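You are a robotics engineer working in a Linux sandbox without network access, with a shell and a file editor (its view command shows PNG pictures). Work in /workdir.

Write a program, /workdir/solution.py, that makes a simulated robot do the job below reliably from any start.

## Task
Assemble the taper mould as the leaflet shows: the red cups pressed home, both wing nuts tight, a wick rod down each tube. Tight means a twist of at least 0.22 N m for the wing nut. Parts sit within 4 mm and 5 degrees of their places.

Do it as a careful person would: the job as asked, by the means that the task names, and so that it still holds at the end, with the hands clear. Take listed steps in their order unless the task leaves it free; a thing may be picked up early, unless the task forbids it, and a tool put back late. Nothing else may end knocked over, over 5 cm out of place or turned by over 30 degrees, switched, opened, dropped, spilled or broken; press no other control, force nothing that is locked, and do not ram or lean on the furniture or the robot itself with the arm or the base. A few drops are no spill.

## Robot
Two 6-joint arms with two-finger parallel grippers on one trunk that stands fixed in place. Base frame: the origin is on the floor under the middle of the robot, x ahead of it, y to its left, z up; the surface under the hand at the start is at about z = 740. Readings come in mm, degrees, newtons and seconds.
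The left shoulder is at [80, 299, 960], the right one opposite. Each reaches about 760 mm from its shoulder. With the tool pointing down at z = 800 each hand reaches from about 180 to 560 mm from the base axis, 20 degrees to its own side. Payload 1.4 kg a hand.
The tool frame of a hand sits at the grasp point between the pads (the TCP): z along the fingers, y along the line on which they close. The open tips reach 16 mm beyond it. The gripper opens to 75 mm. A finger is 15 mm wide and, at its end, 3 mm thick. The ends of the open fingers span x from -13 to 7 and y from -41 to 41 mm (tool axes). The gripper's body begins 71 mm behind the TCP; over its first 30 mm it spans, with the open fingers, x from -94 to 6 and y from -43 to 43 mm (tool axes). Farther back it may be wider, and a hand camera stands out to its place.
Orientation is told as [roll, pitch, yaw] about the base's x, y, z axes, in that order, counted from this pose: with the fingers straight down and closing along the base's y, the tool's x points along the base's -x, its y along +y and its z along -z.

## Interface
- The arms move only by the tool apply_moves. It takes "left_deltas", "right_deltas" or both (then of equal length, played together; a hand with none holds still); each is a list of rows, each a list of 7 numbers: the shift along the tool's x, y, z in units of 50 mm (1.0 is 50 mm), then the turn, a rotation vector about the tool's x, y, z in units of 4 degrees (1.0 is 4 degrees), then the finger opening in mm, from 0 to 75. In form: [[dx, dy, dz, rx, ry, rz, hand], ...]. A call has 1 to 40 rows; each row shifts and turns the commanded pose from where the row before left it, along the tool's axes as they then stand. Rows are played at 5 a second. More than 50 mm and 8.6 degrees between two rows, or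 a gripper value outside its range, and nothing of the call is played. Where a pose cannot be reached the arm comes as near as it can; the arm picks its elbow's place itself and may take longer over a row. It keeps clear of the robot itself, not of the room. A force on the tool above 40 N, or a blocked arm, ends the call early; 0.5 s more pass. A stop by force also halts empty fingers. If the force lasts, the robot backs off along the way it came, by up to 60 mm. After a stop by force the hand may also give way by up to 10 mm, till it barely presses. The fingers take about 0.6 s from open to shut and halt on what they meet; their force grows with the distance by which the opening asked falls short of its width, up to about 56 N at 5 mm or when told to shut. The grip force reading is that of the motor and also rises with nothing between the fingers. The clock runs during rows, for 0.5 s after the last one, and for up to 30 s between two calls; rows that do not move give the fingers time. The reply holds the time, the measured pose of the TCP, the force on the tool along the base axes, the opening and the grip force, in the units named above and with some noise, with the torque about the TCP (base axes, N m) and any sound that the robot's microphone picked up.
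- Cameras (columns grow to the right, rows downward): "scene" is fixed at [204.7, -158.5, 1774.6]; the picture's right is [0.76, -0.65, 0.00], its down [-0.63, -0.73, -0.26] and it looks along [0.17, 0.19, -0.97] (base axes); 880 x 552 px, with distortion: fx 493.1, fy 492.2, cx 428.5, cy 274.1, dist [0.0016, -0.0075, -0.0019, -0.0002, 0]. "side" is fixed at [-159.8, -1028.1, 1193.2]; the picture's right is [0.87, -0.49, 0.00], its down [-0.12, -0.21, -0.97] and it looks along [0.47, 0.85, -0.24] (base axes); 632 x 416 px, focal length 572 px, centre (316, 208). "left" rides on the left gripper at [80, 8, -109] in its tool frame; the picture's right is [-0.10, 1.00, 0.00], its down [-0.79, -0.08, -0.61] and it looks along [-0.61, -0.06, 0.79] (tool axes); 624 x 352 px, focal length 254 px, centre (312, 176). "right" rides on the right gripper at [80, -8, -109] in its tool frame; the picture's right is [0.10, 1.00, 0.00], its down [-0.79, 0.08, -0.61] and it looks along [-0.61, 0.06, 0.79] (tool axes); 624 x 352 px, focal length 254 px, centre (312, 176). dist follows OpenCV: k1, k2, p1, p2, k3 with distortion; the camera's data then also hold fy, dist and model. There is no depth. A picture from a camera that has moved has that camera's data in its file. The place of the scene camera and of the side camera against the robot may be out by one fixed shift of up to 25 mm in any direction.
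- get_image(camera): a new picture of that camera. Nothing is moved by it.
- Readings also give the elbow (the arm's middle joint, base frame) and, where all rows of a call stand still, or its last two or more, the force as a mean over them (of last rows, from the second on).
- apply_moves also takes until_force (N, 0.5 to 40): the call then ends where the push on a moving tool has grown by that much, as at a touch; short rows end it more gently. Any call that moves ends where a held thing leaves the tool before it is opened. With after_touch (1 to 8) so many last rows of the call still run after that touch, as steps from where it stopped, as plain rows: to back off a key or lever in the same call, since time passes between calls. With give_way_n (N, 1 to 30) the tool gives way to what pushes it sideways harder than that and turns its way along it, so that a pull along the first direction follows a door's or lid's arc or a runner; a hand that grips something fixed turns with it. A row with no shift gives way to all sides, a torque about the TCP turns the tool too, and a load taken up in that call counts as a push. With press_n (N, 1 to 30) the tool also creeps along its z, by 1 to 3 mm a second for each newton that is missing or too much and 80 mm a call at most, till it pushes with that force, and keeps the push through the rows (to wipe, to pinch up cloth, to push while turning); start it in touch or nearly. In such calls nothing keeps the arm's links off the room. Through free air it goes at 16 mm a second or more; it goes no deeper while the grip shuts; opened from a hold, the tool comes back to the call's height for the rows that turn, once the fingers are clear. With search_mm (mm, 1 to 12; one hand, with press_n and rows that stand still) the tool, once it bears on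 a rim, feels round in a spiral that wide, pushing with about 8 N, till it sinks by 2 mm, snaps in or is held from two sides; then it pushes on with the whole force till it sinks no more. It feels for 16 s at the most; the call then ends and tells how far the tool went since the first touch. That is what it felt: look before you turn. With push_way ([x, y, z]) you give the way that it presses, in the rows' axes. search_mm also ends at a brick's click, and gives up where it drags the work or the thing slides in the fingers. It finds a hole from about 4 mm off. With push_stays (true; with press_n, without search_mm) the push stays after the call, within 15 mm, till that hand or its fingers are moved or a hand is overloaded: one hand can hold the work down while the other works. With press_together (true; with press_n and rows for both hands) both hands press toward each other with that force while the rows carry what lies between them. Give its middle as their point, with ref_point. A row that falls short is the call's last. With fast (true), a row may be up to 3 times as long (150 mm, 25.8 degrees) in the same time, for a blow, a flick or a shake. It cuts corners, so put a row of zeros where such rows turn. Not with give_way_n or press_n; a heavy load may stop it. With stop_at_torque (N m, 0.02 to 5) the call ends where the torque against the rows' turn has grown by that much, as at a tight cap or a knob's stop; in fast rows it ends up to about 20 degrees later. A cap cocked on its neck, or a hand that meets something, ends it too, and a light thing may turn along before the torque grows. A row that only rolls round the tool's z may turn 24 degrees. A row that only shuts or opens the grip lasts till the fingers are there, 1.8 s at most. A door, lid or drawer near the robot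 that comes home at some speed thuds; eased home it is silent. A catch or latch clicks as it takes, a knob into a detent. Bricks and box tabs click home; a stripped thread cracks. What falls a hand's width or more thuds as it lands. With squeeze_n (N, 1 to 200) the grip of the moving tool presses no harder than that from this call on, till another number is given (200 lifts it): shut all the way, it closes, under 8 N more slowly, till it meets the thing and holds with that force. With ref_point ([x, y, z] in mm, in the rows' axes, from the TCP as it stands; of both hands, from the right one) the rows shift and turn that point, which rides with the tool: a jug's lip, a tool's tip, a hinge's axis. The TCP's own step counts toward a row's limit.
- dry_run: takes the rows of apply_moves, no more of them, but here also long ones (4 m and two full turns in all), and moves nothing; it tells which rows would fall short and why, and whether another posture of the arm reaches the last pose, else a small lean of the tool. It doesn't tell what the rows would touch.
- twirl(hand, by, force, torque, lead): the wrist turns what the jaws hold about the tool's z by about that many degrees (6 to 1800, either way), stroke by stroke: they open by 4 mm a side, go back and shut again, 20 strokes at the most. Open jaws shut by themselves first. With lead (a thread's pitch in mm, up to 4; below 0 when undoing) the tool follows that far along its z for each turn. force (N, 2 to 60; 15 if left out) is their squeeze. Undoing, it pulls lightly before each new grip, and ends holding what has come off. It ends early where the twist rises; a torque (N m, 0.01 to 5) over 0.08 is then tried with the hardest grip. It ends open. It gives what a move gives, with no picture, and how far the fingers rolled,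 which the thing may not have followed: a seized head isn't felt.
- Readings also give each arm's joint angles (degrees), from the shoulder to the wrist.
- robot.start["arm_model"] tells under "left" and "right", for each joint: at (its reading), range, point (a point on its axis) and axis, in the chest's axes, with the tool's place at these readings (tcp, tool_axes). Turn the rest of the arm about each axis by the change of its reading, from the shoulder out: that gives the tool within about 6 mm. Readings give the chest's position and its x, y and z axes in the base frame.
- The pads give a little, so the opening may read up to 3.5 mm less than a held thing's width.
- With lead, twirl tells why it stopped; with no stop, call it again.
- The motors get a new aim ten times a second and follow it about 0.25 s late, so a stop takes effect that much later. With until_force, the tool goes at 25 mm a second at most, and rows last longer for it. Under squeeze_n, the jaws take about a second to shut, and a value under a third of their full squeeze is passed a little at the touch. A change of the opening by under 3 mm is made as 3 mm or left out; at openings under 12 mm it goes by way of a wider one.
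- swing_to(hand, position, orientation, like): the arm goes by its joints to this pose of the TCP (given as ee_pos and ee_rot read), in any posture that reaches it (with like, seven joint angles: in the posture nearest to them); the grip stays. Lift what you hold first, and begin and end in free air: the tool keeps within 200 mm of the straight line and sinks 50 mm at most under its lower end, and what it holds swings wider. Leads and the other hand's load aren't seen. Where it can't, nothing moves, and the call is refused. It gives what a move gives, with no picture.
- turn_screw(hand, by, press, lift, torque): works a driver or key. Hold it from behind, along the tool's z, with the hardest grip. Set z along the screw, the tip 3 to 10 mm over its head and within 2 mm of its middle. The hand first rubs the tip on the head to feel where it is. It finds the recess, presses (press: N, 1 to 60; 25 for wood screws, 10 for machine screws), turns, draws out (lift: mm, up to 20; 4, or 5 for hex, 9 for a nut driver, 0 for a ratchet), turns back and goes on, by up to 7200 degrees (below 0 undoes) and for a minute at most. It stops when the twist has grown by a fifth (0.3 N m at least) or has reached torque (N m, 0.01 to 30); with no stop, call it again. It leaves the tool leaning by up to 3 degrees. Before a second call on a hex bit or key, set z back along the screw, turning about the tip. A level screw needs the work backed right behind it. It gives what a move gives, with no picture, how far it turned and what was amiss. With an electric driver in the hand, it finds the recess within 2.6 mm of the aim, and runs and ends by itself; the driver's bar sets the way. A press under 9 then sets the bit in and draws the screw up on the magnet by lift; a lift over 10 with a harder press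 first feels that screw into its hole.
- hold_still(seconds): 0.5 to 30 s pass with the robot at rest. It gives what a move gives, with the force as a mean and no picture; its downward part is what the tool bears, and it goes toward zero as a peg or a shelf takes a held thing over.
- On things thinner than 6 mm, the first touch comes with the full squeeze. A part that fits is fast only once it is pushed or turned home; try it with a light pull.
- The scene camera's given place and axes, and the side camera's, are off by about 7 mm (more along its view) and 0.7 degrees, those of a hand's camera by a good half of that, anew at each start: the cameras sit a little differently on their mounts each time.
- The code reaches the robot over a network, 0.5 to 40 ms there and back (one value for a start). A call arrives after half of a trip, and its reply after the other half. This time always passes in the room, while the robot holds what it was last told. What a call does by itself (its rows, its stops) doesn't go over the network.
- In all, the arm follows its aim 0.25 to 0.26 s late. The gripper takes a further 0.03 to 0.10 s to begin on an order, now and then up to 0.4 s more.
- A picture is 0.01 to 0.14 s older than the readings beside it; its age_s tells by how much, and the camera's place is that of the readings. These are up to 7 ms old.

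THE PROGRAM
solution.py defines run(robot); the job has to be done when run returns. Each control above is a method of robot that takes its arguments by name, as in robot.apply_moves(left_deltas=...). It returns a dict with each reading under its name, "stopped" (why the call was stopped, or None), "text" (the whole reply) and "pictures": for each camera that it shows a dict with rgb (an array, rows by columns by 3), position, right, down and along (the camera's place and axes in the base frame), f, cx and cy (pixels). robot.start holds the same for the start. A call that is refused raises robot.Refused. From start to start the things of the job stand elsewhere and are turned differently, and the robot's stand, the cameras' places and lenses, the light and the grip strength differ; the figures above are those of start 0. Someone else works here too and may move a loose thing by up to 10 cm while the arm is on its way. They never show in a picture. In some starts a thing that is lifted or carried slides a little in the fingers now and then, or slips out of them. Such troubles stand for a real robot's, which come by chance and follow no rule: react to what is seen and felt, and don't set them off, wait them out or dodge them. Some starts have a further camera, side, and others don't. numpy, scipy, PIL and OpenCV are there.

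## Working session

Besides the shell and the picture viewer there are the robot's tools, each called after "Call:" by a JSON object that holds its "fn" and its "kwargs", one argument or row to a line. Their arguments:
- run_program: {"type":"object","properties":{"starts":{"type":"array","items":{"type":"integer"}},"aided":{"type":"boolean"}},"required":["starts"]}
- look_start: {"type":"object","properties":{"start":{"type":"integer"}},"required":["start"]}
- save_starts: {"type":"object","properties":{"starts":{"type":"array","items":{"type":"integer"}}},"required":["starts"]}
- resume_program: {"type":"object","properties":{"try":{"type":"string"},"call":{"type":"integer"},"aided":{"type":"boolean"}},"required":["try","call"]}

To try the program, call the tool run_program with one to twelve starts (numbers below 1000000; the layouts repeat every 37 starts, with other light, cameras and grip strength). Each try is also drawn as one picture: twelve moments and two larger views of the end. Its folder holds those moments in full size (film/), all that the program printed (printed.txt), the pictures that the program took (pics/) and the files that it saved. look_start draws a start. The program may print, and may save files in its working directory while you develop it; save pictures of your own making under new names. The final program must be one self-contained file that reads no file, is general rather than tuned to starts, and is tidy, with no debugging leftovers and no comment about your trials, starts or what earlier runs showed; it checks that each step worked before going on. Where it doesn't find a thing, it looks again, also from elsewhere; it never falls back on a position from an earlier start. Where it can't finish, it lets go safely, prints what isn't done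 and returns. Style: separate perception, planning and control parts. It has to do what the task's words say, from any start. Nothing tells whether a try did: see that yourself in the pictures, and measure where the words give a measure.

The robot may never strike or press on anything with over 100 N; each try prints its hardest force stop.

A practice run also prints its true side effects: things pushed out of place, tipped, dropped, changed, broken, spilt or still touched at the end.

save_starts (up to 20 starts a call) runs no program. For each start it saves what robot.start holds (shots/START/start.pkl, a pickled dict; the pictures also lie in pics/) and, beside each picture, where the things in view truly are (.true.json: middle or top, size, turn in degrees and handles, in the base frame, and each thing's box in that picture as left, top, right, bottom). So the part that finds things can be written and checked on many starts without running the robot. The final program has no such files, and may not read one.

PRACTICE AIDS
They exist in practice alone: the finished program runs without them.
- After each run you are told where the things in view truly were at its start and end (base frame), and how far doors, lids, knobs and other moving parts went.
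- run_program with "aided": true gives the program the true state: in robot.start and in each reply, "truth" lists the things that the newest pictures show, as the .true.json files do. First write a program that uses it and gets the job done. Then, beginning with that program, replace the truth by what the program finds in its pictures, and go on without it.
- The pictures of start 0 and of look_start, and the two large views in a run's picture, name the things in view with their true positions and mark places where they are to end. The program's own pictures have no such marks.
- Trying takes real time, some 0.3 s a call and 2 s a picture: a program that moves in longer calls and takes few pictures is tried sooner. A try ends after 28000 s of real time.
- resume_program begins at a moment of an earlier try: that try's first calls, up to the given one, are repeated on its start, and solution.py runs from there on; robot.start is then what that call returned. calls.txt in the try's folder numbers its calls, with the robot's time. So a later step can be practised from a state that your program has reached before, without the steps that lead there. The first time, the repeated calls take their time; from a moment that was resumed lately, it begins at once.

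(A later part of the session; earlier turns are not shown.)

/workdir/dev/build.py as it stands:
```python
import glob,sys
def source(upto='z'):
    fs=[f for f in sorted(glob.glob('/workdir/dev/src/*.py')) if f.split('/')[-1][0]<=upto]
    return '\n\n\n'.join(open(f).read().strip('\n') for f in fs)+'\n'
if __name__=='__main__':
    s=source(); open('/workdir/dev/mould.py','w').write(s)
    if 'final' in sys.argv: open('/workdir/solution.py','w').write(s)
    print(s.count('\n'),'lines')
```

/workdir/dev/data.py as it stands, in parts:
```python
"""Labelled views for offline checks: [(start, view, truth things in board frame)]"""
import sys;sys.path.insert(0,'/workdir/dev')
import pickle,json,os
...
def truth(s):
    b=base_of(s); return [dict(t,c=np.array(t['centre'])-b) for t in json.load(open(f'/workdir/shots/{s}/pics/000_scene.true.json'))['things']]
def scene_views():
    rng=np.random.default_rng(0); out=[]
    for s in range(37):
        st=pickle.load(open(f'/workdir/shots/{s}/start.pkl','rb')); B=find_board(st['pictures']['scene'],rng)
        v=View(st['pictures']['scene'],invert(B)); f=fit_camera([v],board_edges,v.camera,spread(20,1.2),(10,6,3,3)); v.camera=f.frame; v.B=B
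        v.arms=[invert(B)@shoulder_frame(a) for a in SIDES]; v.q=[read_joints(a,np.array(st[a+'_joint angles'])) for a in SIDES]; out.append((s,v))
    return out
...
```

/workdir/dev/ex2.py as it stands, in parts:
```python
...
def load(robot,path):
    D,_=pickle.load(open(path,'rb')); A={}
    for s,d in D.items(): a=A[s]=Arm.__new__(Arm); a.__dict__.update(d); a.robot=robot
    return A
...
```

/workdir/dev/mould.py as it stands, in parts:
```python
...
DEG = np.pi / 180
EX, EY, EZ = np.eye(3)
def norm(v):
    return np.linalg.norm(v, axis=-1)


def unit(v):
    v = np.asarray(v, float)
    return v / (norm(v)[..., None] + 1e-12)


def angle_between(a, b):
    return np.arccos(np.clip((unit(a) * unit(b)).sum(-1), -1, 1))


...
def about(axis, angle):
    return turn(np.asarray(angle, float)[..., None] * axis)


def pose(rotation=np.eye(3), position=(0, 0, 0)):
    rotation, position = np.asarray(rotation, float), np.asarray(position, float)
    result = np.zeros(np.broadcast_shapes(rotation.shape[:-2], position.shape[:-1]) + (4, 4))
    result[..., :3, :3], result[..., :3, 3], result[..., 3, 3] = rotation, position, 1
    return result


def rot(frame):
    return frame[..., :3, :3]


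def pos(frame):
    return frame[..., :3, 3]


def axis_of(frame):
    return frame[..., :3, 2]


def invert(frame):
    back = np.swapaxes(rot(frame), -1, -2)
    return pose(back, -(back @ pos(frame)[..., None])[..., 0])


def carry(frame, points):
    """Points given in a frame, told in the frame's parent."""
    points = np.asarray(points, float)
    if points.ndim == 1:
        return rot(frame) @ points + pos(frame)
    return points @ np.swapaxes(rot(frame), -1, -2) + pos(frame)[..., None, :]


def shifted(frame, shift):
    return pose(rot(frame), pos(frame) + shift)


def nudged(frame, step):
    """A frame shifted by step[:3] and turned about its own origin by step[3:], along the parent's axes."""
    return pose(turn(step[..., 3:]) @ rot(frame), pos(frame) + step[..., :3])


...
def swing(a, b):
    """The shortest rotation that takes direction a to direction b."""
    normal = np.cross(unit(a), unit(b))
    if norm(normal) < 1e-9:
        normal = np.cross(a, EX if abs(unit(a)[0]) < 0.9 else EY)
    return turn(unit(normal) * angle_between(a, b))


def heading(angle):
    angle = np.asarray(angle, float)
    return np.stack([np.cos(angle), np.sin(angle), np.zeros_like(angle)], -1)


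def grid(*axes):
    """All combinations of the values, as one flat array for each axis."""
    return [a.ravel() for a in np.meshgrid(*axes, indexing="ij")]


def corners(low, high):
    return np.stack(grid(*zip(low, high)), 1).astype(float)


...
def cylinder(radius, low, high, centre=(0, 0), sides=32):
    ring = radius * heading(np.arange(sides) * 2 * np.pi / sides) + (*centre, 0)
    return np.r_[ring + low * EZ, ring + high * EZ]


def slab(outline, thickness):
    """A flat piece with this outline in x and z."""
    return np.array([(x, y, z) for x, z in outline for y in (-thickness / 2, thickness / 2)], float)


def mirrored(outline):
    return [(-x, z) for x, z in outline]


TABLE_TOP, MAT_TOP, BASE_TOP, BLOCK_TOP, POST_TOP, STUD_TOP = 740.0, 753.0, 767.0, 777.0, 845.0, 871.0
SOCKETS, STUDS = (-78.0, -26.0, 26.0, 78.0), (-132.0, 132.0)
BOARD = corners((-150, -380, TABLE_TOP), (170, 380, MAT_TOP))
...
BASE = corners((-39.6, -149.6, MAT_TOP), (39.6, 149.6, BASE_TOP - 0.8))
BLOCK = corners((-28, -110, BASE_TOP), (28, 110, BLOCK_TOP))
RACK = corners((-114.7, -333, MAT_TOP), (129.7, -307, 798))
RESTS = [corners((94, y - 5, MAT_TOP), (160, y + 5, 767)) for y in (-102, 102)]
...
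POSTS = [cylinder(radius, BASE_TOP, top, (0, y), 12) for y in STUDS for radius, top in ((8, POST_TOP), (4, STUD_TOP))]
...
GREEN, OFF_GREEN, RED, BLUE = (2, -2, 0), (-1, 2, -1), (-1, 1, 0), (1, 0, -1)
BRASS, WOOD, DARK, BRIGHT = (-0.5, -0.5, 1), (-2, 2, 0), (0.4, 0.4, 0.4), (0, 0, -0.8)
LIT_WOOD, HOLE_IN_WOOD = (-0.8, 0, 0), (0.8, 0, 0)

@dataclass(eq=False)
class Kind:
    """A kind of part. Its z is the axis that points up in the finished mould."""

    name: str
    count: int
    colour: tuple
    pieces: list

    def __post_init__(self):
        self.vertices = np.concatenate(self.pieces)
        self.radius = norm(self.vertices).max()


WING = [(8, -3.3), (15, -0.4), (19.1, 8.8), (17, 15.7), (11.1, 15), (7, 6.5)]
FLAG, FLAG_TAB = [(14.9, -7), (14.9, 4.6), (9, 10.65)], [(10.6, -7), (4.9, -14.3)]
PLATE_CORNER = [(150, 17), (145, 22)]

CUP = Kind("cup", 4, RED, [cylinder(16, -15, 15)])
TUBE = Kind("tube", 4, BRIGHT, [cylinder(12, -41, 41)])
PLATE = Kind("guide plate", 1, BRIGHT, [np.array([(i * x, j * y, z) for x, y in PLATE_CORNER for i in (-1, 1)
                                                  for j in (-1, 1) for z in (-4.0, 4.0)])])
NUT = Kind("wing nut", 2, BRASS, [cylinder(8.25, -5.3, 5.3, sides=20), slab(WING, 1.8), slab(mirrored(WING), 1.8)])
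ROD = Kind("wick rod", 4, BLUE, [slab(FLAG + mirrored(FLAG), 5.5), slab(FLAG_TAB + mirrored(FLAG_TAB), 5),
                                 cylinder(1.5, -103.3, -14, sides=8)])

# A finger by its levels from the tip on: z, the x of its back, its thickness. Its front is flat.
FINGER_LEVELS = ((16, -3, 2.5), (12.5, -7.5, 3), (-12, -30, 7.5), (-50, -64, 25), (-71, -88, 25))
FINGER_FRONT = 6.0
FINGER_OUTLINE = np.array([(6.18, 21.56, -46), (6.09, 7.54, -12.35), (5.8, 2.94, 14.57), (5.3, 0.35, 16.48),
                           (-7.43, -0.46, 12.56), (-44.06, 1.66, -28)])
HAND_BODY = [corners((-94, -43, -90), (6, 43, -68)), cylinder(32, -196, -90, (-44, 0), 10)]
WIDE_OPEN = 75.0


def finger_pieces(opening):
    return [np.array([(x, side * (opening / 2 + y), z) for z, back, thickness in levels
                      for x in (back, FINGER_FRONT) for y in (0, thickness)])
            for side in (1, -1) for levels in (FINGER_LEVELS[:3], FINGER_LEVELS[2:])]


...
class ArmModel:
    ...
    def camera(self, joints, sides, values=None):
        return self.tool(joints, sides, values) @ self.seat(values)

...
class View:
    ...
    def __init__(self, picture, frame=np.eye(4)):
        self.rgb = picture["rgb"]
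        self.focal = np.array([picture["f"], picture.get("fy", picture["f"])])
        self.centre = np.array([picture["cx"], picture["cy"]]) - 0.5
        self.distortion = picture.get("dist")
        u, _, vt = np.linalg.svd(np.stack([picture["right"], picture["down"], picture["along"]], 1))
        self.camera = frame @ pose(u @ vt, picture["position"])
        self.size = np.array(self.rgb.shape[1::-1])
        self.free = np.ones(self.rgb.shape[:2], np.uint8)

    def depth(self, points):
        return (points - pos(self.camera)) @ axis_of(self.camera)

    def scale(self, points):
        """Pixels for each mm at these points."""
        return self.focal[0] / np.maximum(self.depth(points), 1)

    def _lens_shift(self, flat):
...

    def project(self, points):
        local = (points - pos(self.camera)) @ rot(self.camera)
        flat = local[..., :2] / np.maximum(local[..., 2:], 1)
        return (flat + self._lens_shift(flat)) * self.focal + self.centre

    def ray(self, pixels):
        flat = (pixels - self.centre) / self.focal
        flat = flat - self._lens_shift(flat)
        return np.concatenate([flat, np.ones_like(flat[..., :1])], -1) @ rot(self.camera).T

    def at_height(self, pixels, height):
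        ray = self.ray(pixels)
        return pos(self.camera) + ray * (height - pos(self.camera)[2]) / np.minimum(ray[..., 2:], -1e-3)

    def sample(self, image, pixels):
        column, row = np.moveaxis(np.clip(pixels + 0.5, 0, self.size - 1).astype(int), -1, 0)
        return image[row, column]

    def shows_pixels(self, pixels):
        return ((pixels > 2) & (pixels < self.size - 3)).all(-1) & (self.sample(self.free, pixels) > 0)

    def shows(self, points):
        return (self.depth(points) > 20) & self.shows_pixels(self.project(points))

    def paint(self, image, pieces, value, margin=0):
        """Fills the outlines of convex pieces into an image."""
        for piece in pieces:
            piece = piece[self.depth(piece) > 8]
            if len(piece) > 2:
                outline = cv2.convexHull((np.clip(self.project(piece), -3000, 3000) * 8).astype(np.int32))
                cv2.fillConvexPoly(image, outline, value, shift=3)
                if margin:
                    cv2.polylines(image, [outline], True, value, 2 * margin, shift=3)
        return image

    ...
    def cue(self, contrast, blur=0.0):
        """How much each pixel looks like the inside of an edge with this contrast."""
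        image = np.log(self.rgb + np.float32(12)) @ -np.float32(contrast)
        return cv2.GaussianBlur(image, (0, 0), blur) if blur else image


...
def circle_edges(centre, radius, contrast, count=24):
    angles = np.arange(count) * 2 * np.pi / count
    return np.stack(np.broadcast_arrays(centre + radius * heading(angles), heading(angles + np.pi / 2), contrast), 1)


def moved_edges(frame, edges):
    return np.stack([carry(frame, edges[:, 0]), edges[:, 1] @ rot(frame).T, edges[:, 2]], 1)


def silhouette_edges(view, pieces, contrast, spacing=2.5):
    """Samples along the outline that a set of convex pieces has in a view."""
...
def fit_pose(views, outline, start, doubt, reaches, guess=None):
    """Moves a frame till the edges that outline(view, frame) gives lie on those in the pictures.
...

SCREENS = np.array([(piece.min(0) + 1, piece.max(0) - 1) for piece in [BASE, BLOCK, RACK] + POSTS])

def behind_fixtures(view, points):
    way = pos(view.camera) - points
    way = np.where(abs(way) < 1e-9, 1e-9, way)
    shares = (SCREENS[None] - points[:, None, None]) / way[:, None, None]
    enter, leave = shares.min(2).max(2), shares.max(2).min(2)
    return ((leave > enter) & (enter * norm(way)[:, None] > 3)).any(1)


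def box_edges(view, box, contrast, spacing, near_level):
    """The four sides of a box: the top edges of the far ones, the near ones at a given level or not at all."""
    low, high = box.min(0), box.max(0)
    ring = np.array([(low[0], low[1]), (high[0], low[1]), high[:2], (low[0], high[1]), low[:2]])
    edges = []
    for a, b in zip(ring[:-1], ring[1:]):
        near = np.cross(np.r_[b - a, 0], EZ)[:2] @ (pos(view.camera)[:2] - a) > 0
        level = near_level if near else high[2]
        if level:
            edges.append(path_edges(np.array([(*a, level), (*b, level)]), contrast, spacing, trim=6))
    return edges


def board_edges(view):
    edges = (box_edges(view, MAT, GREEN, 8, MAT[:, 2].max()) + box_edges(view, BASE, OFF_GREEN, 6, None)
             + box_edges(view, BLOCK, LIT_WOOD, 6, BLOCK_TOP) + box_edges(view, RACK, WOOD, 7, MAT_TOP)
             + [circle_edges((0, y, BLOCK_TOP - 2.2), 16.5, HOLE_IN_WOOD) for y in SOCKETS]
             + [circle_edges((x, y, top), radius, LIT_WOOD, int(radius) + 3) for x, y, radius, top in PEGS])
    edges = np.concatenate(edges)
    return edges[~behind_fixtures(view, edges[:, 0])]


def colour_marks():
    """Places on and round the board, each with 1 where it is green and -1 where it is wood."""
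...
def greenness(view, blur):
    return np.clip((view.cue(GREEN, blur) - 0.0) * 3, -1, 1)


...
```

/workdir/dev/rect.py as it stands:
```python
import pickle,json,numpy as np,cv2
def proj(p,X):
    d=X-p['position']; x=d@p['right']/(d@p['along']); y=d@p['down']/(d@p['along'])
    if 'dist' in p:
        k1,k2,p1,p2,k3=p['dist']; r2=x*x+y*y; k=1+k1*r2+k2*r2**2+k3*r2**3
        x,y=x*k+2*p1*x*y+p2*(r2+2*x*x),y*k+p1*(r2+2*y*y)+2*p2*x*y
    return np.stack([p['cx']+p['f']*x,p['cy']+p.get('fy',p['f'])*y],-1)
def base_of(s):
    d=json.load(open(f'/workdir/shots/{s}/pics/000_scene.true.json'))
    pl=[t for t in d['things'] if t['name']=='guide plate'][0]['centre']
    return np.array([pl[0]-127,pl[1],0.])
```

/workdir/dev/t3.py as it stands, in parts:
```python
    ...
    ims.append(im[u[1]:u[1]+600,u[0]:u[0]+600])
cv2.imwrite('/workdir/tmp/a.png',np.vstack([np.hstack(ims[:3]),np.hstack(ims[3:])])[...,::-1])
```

```bash
cd /workdir; cat > dev/t13.py <<'E'
import sys; sys.path.insert(0,'/workdir/dev')
from data import *
import os
if not os.path.exists('/workdir/tmp/sv.pkl'): pickle.dump(scene_views(),open('/workdir/tmp/sv.pkl','wb'))
SV=pickle.load(open('/workdir/tmp/sv.pkl','rb'))
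rows=[]
items=[(s,t) for s,v in SV for t in truth(s)]
def crop(v,c,r=22,k=3):
    p=v.project(c); return cv2.resize(cv2.getRectSubPix(v.rgb,(2*r,2*r),tuple(map(float,p))),None,fx=k,fy=k,interpolation=cv2.INTER_CUBIC)
rng=np.random.default_rng(1)
for name,cond in(('tube',lambda t:t['tilt']<5),('tube',lambda t:t['tilt']>5),('cup',lambda t:t['tilt']>5),('nut',lambda t:t['tilt']!=119)):
    L=[(s,t) for s,t in items if name in t['name'] and cond(t)]; idx=rng.permutation(len(L))[:18]
    ims=[]
    for i in idx:
        s,t=L[i]; im=crop(SV[s][1],t['c']).copy(); cv2.putText(im,f"{s}/{t['tilt']}",(2,12),0,.4,(255,255,0)); ims.append(im)
    while len(ims)<18: ims.append(ims[0]*0)
    rows+= [np.hstack(ims[:9]),np.hstack(ims[9:])]
cv2.imwrite('/workdir/tmp/a.png',np.vstack(rows)[...,::-1])
E
python3 dev/t13.py
```

```text
(no output)
```

View /workdir/tmp/a.png

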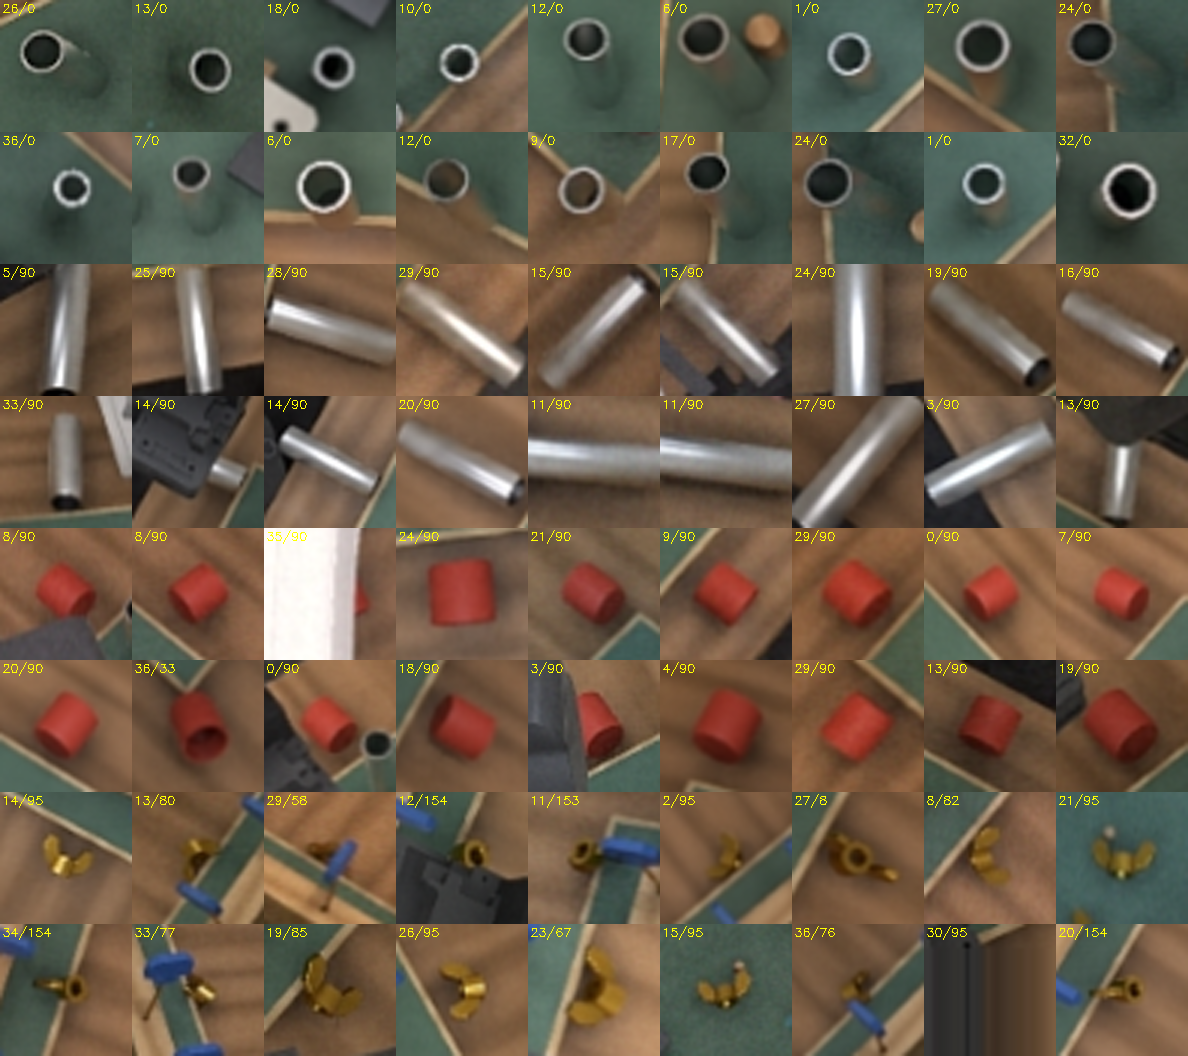

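```bash
cd /workdir; python3 - <<'E'
import re
p='dev/src/b_shapes.py'; s=open(p).read()
s=s.replace('''TABLE_TOP, MAT_TOP, BASE_TOP''','''def faces(piece):
    """The planes round a piece; a point's height over them is negative inside."""
    return np.unique(ConvexHull(piece).equations.round(4), axis=0)


def skin(pieces, step):
    """Points that lie about a step apart just under the surface."""
    points = []
    for piece in pieces:
        low, high, planes = piece.min(0), piece.max(0), faces(piece)
        counts = np.ceil((high - low) / step)
        inner = np.stack(grid(*(a + (np.arange(n) + 0.5) * (b - a) / n for a, b, n in zip(low, high, counts))), 1)
        height = (inner @ planes[:, :3].T + planes[:, 3]).max(1)
        points.append(inner[(height <= 0) & (height > -step)])
    return np.concatenate(points)


def bounds(pieces, margin=0.0):
    return np.array([(piece.min(0) - margin, piece.max(0) + margin) for piece in pieces]).reshape(-1, 2, 3)


TABLE_TOP, MAT_TOP, BASE_TOP''',1)
a=s.index('@dataclass(eq=False)\nclass Kind'); b=s.index('# A finger by its levels')
s=s[:a]+'''@dataclass(eq=False)
class Kind:
    """A kind of part. Its z is the axis that points up in the finished mould."""

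    name: str
    count: int
    colour: tuple
    pieces: list
    rests: list  # the directions of the part that can point up when it lies on something level
    round: bool = False  # alike at any turn about z; the others are alike after half a turn
    grain: float = 3.0  # the size of the smallest features that tell its pose

    def __post_init__(self):
        self.vertices = np.concatenate(self.pieces)
        self.skin = skin(self.pieces, 0.7 * self.grain).astype(np.float32)
        self.middle = self.skin.mean(0)
        self.radius = norm(self.vertices - self.middle).max()


@dataclass(eq=False)
class Part:
    kind: Kind
    frame: np.ndarray
    views: list = field(default_factory=list)  # the latest pictures that show it where it is
    place: int = None  # the number of its place, once it is in the mould

    @property
    def middle(self):
        return carry(self.frame, self.kind.middle)

    @property
    def pieces(self):
        return [carry(self.frame, piece) for piece in self.kind.pieces]

    @property
    def tilt(self):
        return angle_between(axis_of(self.frame), EZ)


WING = [(8, -3.3), (15, -0.4), (19.1, 8.8), (17, 15.7), (11.1, 15), (7, 6.5)]
FLAG, FLAG_TAB = [(14.9, -7), (14.9, 4.6), (9, 10.65)], [(10.6, -7), (4.9, -14.3)]
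PLATE_OUTLINE = [(i * x, j * y) for x, y in ((150, 17), (145, 22)) for i in (-1, 1) for j in (-1, 1)]

CUP = Kind("cup", 4, RED, [cylinder(16, -15, 15)], [EZ, EX], round=True)
TUBE = Kind("tube", 4, BRIGHT, [cylinder(12, -41, 41)], [EZ, EX], round=True)
PLATE = Kind("guide plate", 1, BRIGHT, [np.array([(x, y, z) for x, y in PLATE_OUTLINE for z in (-4.0, 4.0)])], [EZ],
             grain=8.0)
NUT = Kind("wing nut", 2, BRASS, [cylinder(8.25, -5.3, 5.3, sides=20), slab(WING, 1.8), slab(mirrored(WING), 1.8)],
           [EZ, about(EX, -119 * DEG) @ EZ], grain=2.0)
ROD = Kind("wick rod", 4, BLUE, [slab(FLAG + mirrored(FLAG), 5.5), slab(FLAG_TAB + mirrored(FLAG_TAB), 5),
                                 cylinder(1.5, -103.3, -14, sides=8)], [EZ, EY], grain=2.5)
KINDS = (PLATE, CUP, ROD, NUT, TUBE)

'''+s[b:]
s+='''

def link_pieces(shoulder, points):
    """Rough boxes round the arm's links, from the points of its joints."""
    cube, joints = corners((-38, -38, -38), (38, 38, 38)), carry(shoulder, points)
    return [np.r_[cube + a, cube + b] for a, b in zip(joints[1:4], joints[2:5])] + [1.6 * cube + joints[4]]
'''
open(p,'w').write(s)

p='dev/src/e_board.py'; s=open(p).read()
a=s.index('SCREENS = '); b=s.index('def box_edges')
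s=s[:a]+'''FIXED_SCREENS = bounds([BASE, BLOCK, RACK] + POSTS, -1)


'''+s[b:]
s=s.replace("edges[~behind_fixtures(view, edges[:, 0])]","edges[~view.behind(edges[:, 0], FIXED_SCREENS)]").replace("(view.cue(GREEN, blur) - 0.0) * 3","3 * view.cue(GREEN, blur)")
open(p,'w').write(s)

p='dev/src/d_edges.py'; s=open(p).read()
s=s.replace('''    def paint(self, image''','''    def behind(self, points, screens):
        """Whether boxes, given by their bounds, stand between the points and the camera."""
        way = pos(self.camera) - points
        way = np.where(abs(way) < 1e-9, 1e-9, way)
        shares = (screens[None] - points[:, None, None]) / way[:, None, None]
        enter, leave = shares.min(2).max(2), shares.max(2).min(2)
        return ((leave > enter) & (enter * norm(way)[:, None] > 3) & (enter < 1)).any(1)

    def paint(self, image''',1)
s=s.replace('''        self.free = np.ones(self.rgb.shape[:2], np.uint8)
''','''        self.free = np.ones(self.rgb.shape[:2], np.uint8)
        self.mat_colour, self.likenesses = None, {}
''')
open(p,'w').write(s)
E
cat > dev/src/f_parts.py <<'E'
# ======================================================================================================
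# Perception: the parts
# ======================================================================================================

WORK_AREA = np.array([(-250, -480), (250, 480)])
LEAFLET = corners((-2, -210, 0), (4, 210, 297))
TUBE_RIM, CUP_BORE = 11.1, 13.3


def mat_colour(view):
    """The mat's log colour in this view; None if too little of it shows."""
    points, signs = colour_marks()
    points = points[(signs > 0) & view.shows(points)]
    return np.median(np.log(view.sample(view.rgb, view.project(points)) + 12.0), 0) if len(points) > 25 else None


def likeness(view, kind):
    """For each pixel, from -1 to 1, how well its colour, set against the mat's, suits a kind of part."""
    if not view.likenesses:
        tints = cv2.GaussianBlur(np.log(view.rgb + np.float32(12)), (0, 0), 0.7) - np.float32(view.mat_colour)
        red, yellow, light = tints[..., 0] - tints[..., 1], tints[..., 1] - tints[..., 2], tints[..., 2]
        metal = np.min([(light - 0.25) / 2, 0.34 - red, 0.05 - yellow, 0.3 + yellow], 0)
        brass = np.minimum(yellow - 0.33, 0.75 - red)
        margins = {CUP.name: red - 0.72, NUT.name: brass, ROD.name: -0.3 - yellow, TUBE.name: metal, PLATE.name: metal}
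        view.likenesses = {name: np.clip(margin * 1500, -100, 100).astype(np.int8) for name, margin in margins.items()}
    return view.likenesses[kind.name]


def find_leaflet(view):
    """The leaflet that leans behind the board, as a list of pieces."""
    x, y, yaw = grid(np.arange(175, 330, 5.0), np.arange(-200, 201, 8.0), np.arange(-8, 9, 4) * DEG)
    frames = pose(about(EZ, yaw) @ about(EY, 25 * DEG), np.c_[x, y, np.full(len(x), TABLE_TOP)])
    along, up = grid(np.r_[-230, -218, np.linspace(-202, 202, 13), 218, 230], [-20, -8, 8, 20, 50, 80])
    points = carry(frames, np.c_[np.minimum(up, 0), along, np.maximum(up, 0)])
    signs = np.where((abs(along) < 210) & (up > 0), 1, -1)
    scores = (view.sample(likeness(view, PLATE), view.project(points)) > 0) * view.shows(points) @ signs
    return [carry(frames[scores.argmax()], LEAFLET)] if scores.max() > 0.3 * (signs > 0).sum() else []


def ground(points, kind):
    """The height of what a part would lie on at these points. Rods stand through their rack."""
    height = np.full(points.shape[:-1], TABLE_TOP, np.float32)
    x, y = points[..., 0], points[..., 1]
    for low, high in bounds([BOARD, BASE, BLOCK] + RESTS + [RACK] * (kind is not ROD)):
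        if x.max() > low[0] and x.min() < high[0] and y.max() > low[1] and y.min() < high[1]:
            inset = np.minimum(np.minimum(x - low[0], high[0] - x), np.minimum(y - low[1], high[1] - y))
            height = np.maximum(height, np.minimum(high[2], low[2] + 8 * inset))
    return height


def lowered(kind, frames):
    """The poses, raised or lowered till the part touches the ground."""
    points = carry(frames, np.r_[kind.vertices, kind.skin[::6]])
    return shifted(frames, (ground(points, kind) - points[..., 2]).max(-1)[..., None] * EZ)


def level_around(kind, middle):
    ring = middle + (kind.radius + 4) * heading(np.arange(12) * np.pi / 6)
    return np.ptp(ground(np.r_[ring, (ring + middle) / 2], kind)) < 1


class Patch:
    """The part of a picture round a place, in coarse cells, for trying many poses of a part at once."""

    def __init__(self, view, kind, middle, screens):
        self.view, self.kind = view, kind
        self.side = 2 * int((1.2 * kind.radius + 10) / kind.grain)
        self.cell = kind.grain * view.scale(middle)
        self.origin = view.project(middle) - self.cell * self.side / 2
        pixels = self.origin + self.cell * (np.stack(grid(*[np.arange(self.side)] * 2), 1) + 0.5)
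        points = pos(view.camera) + view.ray(pixels) * view.depth(middle)
        near = screens[(screens[:, 0] < points.max(0) + 250).all(1) & (screens[:, 1] > points.min(0) - 250).all(1)]
        self.open = (view.shows_pixels(pixels) & ~view.behind(points, near)).astype(np.float32)
        self.values = view.sample(likeness(view, kind), pixels) * self.open / np.float32(100)
        if kind is ROD:
            self.values = np.maximum(self.values, 0.5 * view.sample(likeness(view, NUT), pixels) * self.open / 100)
        self.weight = np.clip(self.cell / 2, 0.2, 2)

    def covered(self, frames):
        to_camera = (invert(self.view.camera) @ frames).astype(np.float32)
        seen = carry(to_camera, self.kind.skin)
        shift = self.view.centre - self.origin + self.view.lens_shift_at(self.origin)
        cells = (seen[..., :2] / np.maximum(seen[..., 2:], 1) * np.float32(self.view.focal / self.cell)
                 + np.float32(shift / self.cell))
        cells = np.clip(cells, 0, self.side - 1).astype(np.int32)
        covered = np.zeros((len(frames), self.side ** 2), np.float32)
        covered[np.arange(len(frames))[:, None], cells[..., 0] * self.side + cells[..., 1]] = 1
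        return covered

    def scores(self, frames):
        return np.concatenate([self.covered(frames[i:i + 100]) @ self.values for i in range(0, len(frames), 100)])

    def evidence(self, frame):
        """The share of the part that is in sight, and how well the colours there suit it."""
        covered = self.covered(frame[None])[0]
        return covered @ self.open / covered.sum(), covered @ self.values / max(covered @ self.open, 1)


def rim_evidence(view, centres, screens=None, axes=np.eye(3)):
    """For tube rims at these centres: the share in sight, and how well a thin bright ring shows there."""
    spokes = heading(np.arange(16) * np.pi / 8) @ axes.T
    light = view.cue(BRIGHT)
    rings = [centres[:, None] + radius * spokes for radius in (TUBE_RIM, TUBE_RIM - 4, TUBE_RIM + 4)]
    rim, inner, outer = (cv2.remap(light, view.project(ring).astype(np.float32), None, cv2.INTER_LINEAR)
                         for ring in rings)
    seen = view.shows(rings[0])
    if screens is not None:
        seen &= ~view.behind(rings[0].reshape(-1, 3), screens).reshape(seen.shape)
    ridge = np.clip((rim - np.maximum(inner, outer)) / 0.2, -0.5, 1)
    return seen.mean(1), (ridge * seen).sum(1) / np.maximum(seen.sum(1), 1)


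def standing_tubes(view):
    """Poses at which a view shows the rim of a tube that stands on the mat, the clearest first."""
    top = MAT_TOP + 82
    light = view.cue(BRIGHT)
    ridges = (cv2.morphologyEx(light, cv2.MORPH_TOPHAT, np.ones((3 + 2 * int(2 * view.scale(top * EZ)),) * 2)) > 0.15)
    x, y = grid(np.arange(-170, 190, 1.5), np.arange(-400, 400, 1.5))
    floor, shape = np.c_[x, y, np.full(len(x), top)], (len(np.unique(x)), -1)
    marked = (view.sample(ridges, view.project(floor)) & view.shows(floor)).reshape(shape).astype(np.float32)
    ring = (abs(norm(np.stack(np.mgrid[-9:10, -9:10], -1)) * 1.5 - TUBE_RIM) < 1.0).astype(np.float32)
    votes = cv2.filter2D(marked, -1, ring / ring.sum()).ravel()
    centres = floor[np.argsort(-votes)[:min(4000, (votes > 0.25).sum())]]
    frames = []
    if len(centres):
        share, quality = rim_evidence(view, centres)
        quality = quality * np.minimum(1, share / 0.7)
        while quality.max() > 0.4 and len(frames) < 8:
            best = centres[quality.argmax()]
            frames.append(pose(position=best - 41 * EZ))
            quality[norm(centres - best) < 20] = 0
    return frames


def stands_as_tube(part):
    return part.kind is TUBE and part.tilt < 25 * DEG


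def evidence(view, part, screens):
    """How much of a part a view should show, and how well it does show it there (from -1 to 1)."""
    if view.depth(part.middle) < 50 or norm(view.project(part.middle) - view.centre) > norm(view.size):
        return 0.0, 0.0
    if stands_as_tube(part):
        x, y = grid(*[np.arange(-2, 2.1, 1.0)] * 2)
        share, quality = rim_evidence(view, carry(part.frame, np.c_[x, y, np.full(len(x), 41)]), screens,
                                      rot(part.frame))
        return share.mean(), quality.max()
    return Patch(view, part.kind, part.middle, screens).evidence(part.frame)


def blobs(view, kind, known):
    """The middle pixels of the patches of a kind's colour that no known piece explains, the largest first."""
    mask = view.paint(((likeness(view, kind) > 0) & (view.free > 0)).astype(np.uint8), known, 0, 2)
    if view.scale(MAT_TOP * EZ + pos(view.camera) * (1, 1, 0)) > 0.8:
        mask = cv2.morphologyEx(mask, cv2.MORPH_OPEN, np.ones((3, 3)))
    _, _, stats, pixels = cv2.connectedComponentsWithStats(mask)
    places = view.at_height(pixels, MAT_TOP + 10)
    sizes = stats[:, cv2.CC_STAT_AREA] / view.scale(places) ** 2 / (len(kind.skin) * (0.7 * kind.grain) ** 2 / 4)
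    inside = ((places[:, :2] > WORK_AREA[0] - 60 * (kind is ROD)) & (places[:, :2] < WORK_AREA[1])).all(1)
    order = [i for i in np.argsort(-np.minimum(sizes, 1)) if i and inside[i] and 0.15 < sizes[i] < 6]
    return pixels[order[:8]]


def attitudes(kind, any_way):
    """Orientations to try for a part: as it rests on level ground, or leaning in any way."""
    yaws = about(EZ, np.arange(0, 360, 15 if kind is not PLATE else 5) * DEG)
    resting = np.concatenate([yaws @ swing(up, EZ) for up in kind.rests])
    if not any_way:
        return resting
    yaw, tilt, spin = grid(np.arange(0, 360, 24) * DEG, np.arange(25, 160, 22) * DEG,
                           np.arange(0, 1 if kind.round else 180, 22.5) * DEG)
    return np.r_[resting, about(EZ, yaw) @ about(EX, tilt) @ about(EZ, spin)]


def unrest(kind, frames):
    """The angle by which each pose differs from the nearest way of resting."""
    ups = rot(frames)[..., 2, :]
    if kind.round:
        ups = np.stack([norm(ups[..., :2]), 0 * ups[..., 2], abs(ups[..., 2])], -1)
    rests = np.r_[kind.rests, np.array(kind.rests) * (-1, -1, 1)]
    return angle_between(ups[..., None, :], rests).min(-1)


def search_pose(kind, views, ray_origin, ray, screens, random):
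    """The pose, on the ground and near a ray, at which a part suits the colours in the views best."""
    def onto_ray(frames):
        for _ in range(2):
            middles = carry(frames, kind.middle)
            on_ray = ray_origin + ray * ((middles[:, 2] - ray_origin[2]) / ray[2])[:, None]
            frames = lowered(kind, shifted(frames, on_ray - middles))
        return frames

    def rate(frames):
        scores = np.zeros(len(frames))
        groups = np.round((carry(frames, kind.middle)[:, 2] - TABLE_TOP) / 70)
        for group in np.unique(groups):
            chosen = frames[groups == group]
            if group not in patches:
                middle = np.median(carry(chosen, kind.middle), 0)
                patches[group] = [Patch(view, kind, middle, screens) for view in views if view.depth(middle) > 50]
            scores[groups == group] = sum(patch.weight * patch.scores(chosen) for patch in patches[group])
        return scores - 0.08 * abs(scores) * np.minimum(unrest(kind, frames) / (12 * DEG), 1)

    patches = {}
    rough = ray_origin + ray * (MAT_TOP + 5 - ray_origin[2]) / ray[2]
    any_way = kind is NUT or (kind is CUP and not level_around(kind, rough))
    frames = onto_ray(lowered(kind, pose(attitudes(kind, any_way), rough)))
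    scores = rate(frames)
    for size in (1.0, 0.8, 0.6, 0.4, 0.25):
        kept = np.argsort(-scores)[:int(4 + 20 * size ** 2)]
        parents = frames[np.resize(kept, 120)]
        steps = random.normal(size=(120, 6)) * size * np.r_[4, 4, 0, np.full(3, min(10, 220 / kind.radius) * DEG)]
        steps[:, 3:5] *= any_way * (random.random((120, 1)) < 0.6)
        children = nudged(parents, steps)
        children = shifted(children, steps[:, :3] + carry(parents, kind.middle) - carry(children, kind.middle))
        children = lowered(kind, children)
        frames, scores = np.r_[frames[kept], children], np.r_[scores[kept], rate(children)]
    return frames[scores.argmax()]


def openness(view, frame, end):
    """How much a cup's end looks open (above 0) or closed (below 0); 0 where the view can't tell."""
    facing = unit(pos(view.camera) - pos(frame)) @ axis_of(frame) * end
    rim, bore = (carry(frame, radius * heading(np.arange(24) * np.pi / 12) + 15 * end * EZ) for radius in (14.6, 11))
    seen = view.shows(rim) & view.shows(bore)
    if facing < 0.3 or seen.sum() < 8:
        return 0.0
    light = view.cue(LIT_WOOD)
    step = (view.sample(light, view.project(rim)) - view.sample(light, view.project(bore)))[seen]
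    return np.clip(np.mean(np.clip(step, -0.1, 0.4)) - 0.07, -0.07, 0.07) * facing * view.scale(pos(frame)) ** 2


def righted(part):
    """The part's pose with the open end of a cup, or the upper end of a tube, as its top."""
    flipped = part.frame @ pose(about(EX, np.pi))
    if part.kind is CUP:
        votes = sum(openness(view, part.frame, 1) - openness(view, part.frame, -1) for view in part.views)
        return flipped if votes + 0.002 * axis_of(part.frame)[2] < 0 else part.frame
    return flipped if part.kind is TUBE and axis_of(part.frame)[2] < -0.1 else part.frame


def part_edges(view, kind, frame):
    """The edges that a part with this pose shows in a view."""
    pieces = [carry(frame, piece) for piece in kind.pieces]
    end = np.sign(axis_of(frame) @ (pos(view.camera) - pos(frame)))
    upper = frame if end > 0 else frame @ pose(about(EX, np.pi))
    facing = abs(unit(pos(view.camera) - carry(upper, kind.vertices[:, 2].max() * EZ)) @ axis_of(frame)) > 0.3
    edges = [silhouette_edges(view, pieces[:2] if kind is ROD else pieces, kind.colour)]
    if kind is CUP and end > 0 and facing:
        edges.append(moved_edges(frame, circle_edges(15 * EZ, CUP_BORE, HOLE_IN_WOOD)))
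    if kind is TUBE and facing:
        rims = np.r_[circle_edges(41 * EZ, 12, BRIGHT, 32), circle_edges(41 * EZ, 10.2, -np.array(BRIGHT), 32)]
        edges = edges * int(abs(axis_of(frame)[2]) < 0.5) + [moved_edges(upper, rims)]
    if kind is PLATE:
        holes = [circle_edges((x, 0, 4), 13.3, DARK) for x in SOCKETS]
        edges.append(moved_edges(upper, np.concatenate(holes)))
    return np.concatenate(edges)


def fit_part(part, doubt, screens, reaches=(5, 3, 2)):
    """Refines a part's pose on the edges in its views."""
    def outline(view, frame):
        edges = part_edges(view, part.kind, frame)
        return edges[~view.behind(edges[:, 0], screens)]

    return fit_pose(part.views, outline, part.frame, doubt, reaches)
E
python3 - <<'E'
p='/workdir/dev/src/d_edges.py'; s=open(p).read()
s=s.replace('''    def project(self, points):''','''    def lens_shift_at(self, pixel):
        return self._lens_shift((pixel - self.centre) / self.focal) * self.focal

    def project(self, points):''',1)
open(p,'w').write(s)
E
python3 dev/build.py; python3 -c "
import sys; sys.path.insert(0,'dev')
from mould import *
for k in KINDS: print(k.name,len(k.skin),k.middle,k.radius)"
```

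```text
1178 lines
guide plate 864 [-3.532127e-07  0.000000e+00  0.000000e+00] 151.01324480310927
cup 1196 [0. 0. 0.] 21.93171219946131
wick rod 814 [-1.0309993e-07  0.0000000e+00 -1.5743243e+01] 87.56960465015653
wing nut 784 [-1.8976172e-07  7.6026331e-11  3.0042999e+00] 21.236544163599532
tube 1592 [0.0000000e+00 0.0000000e+00 2.3961666e-09] 42.72001872888735
```

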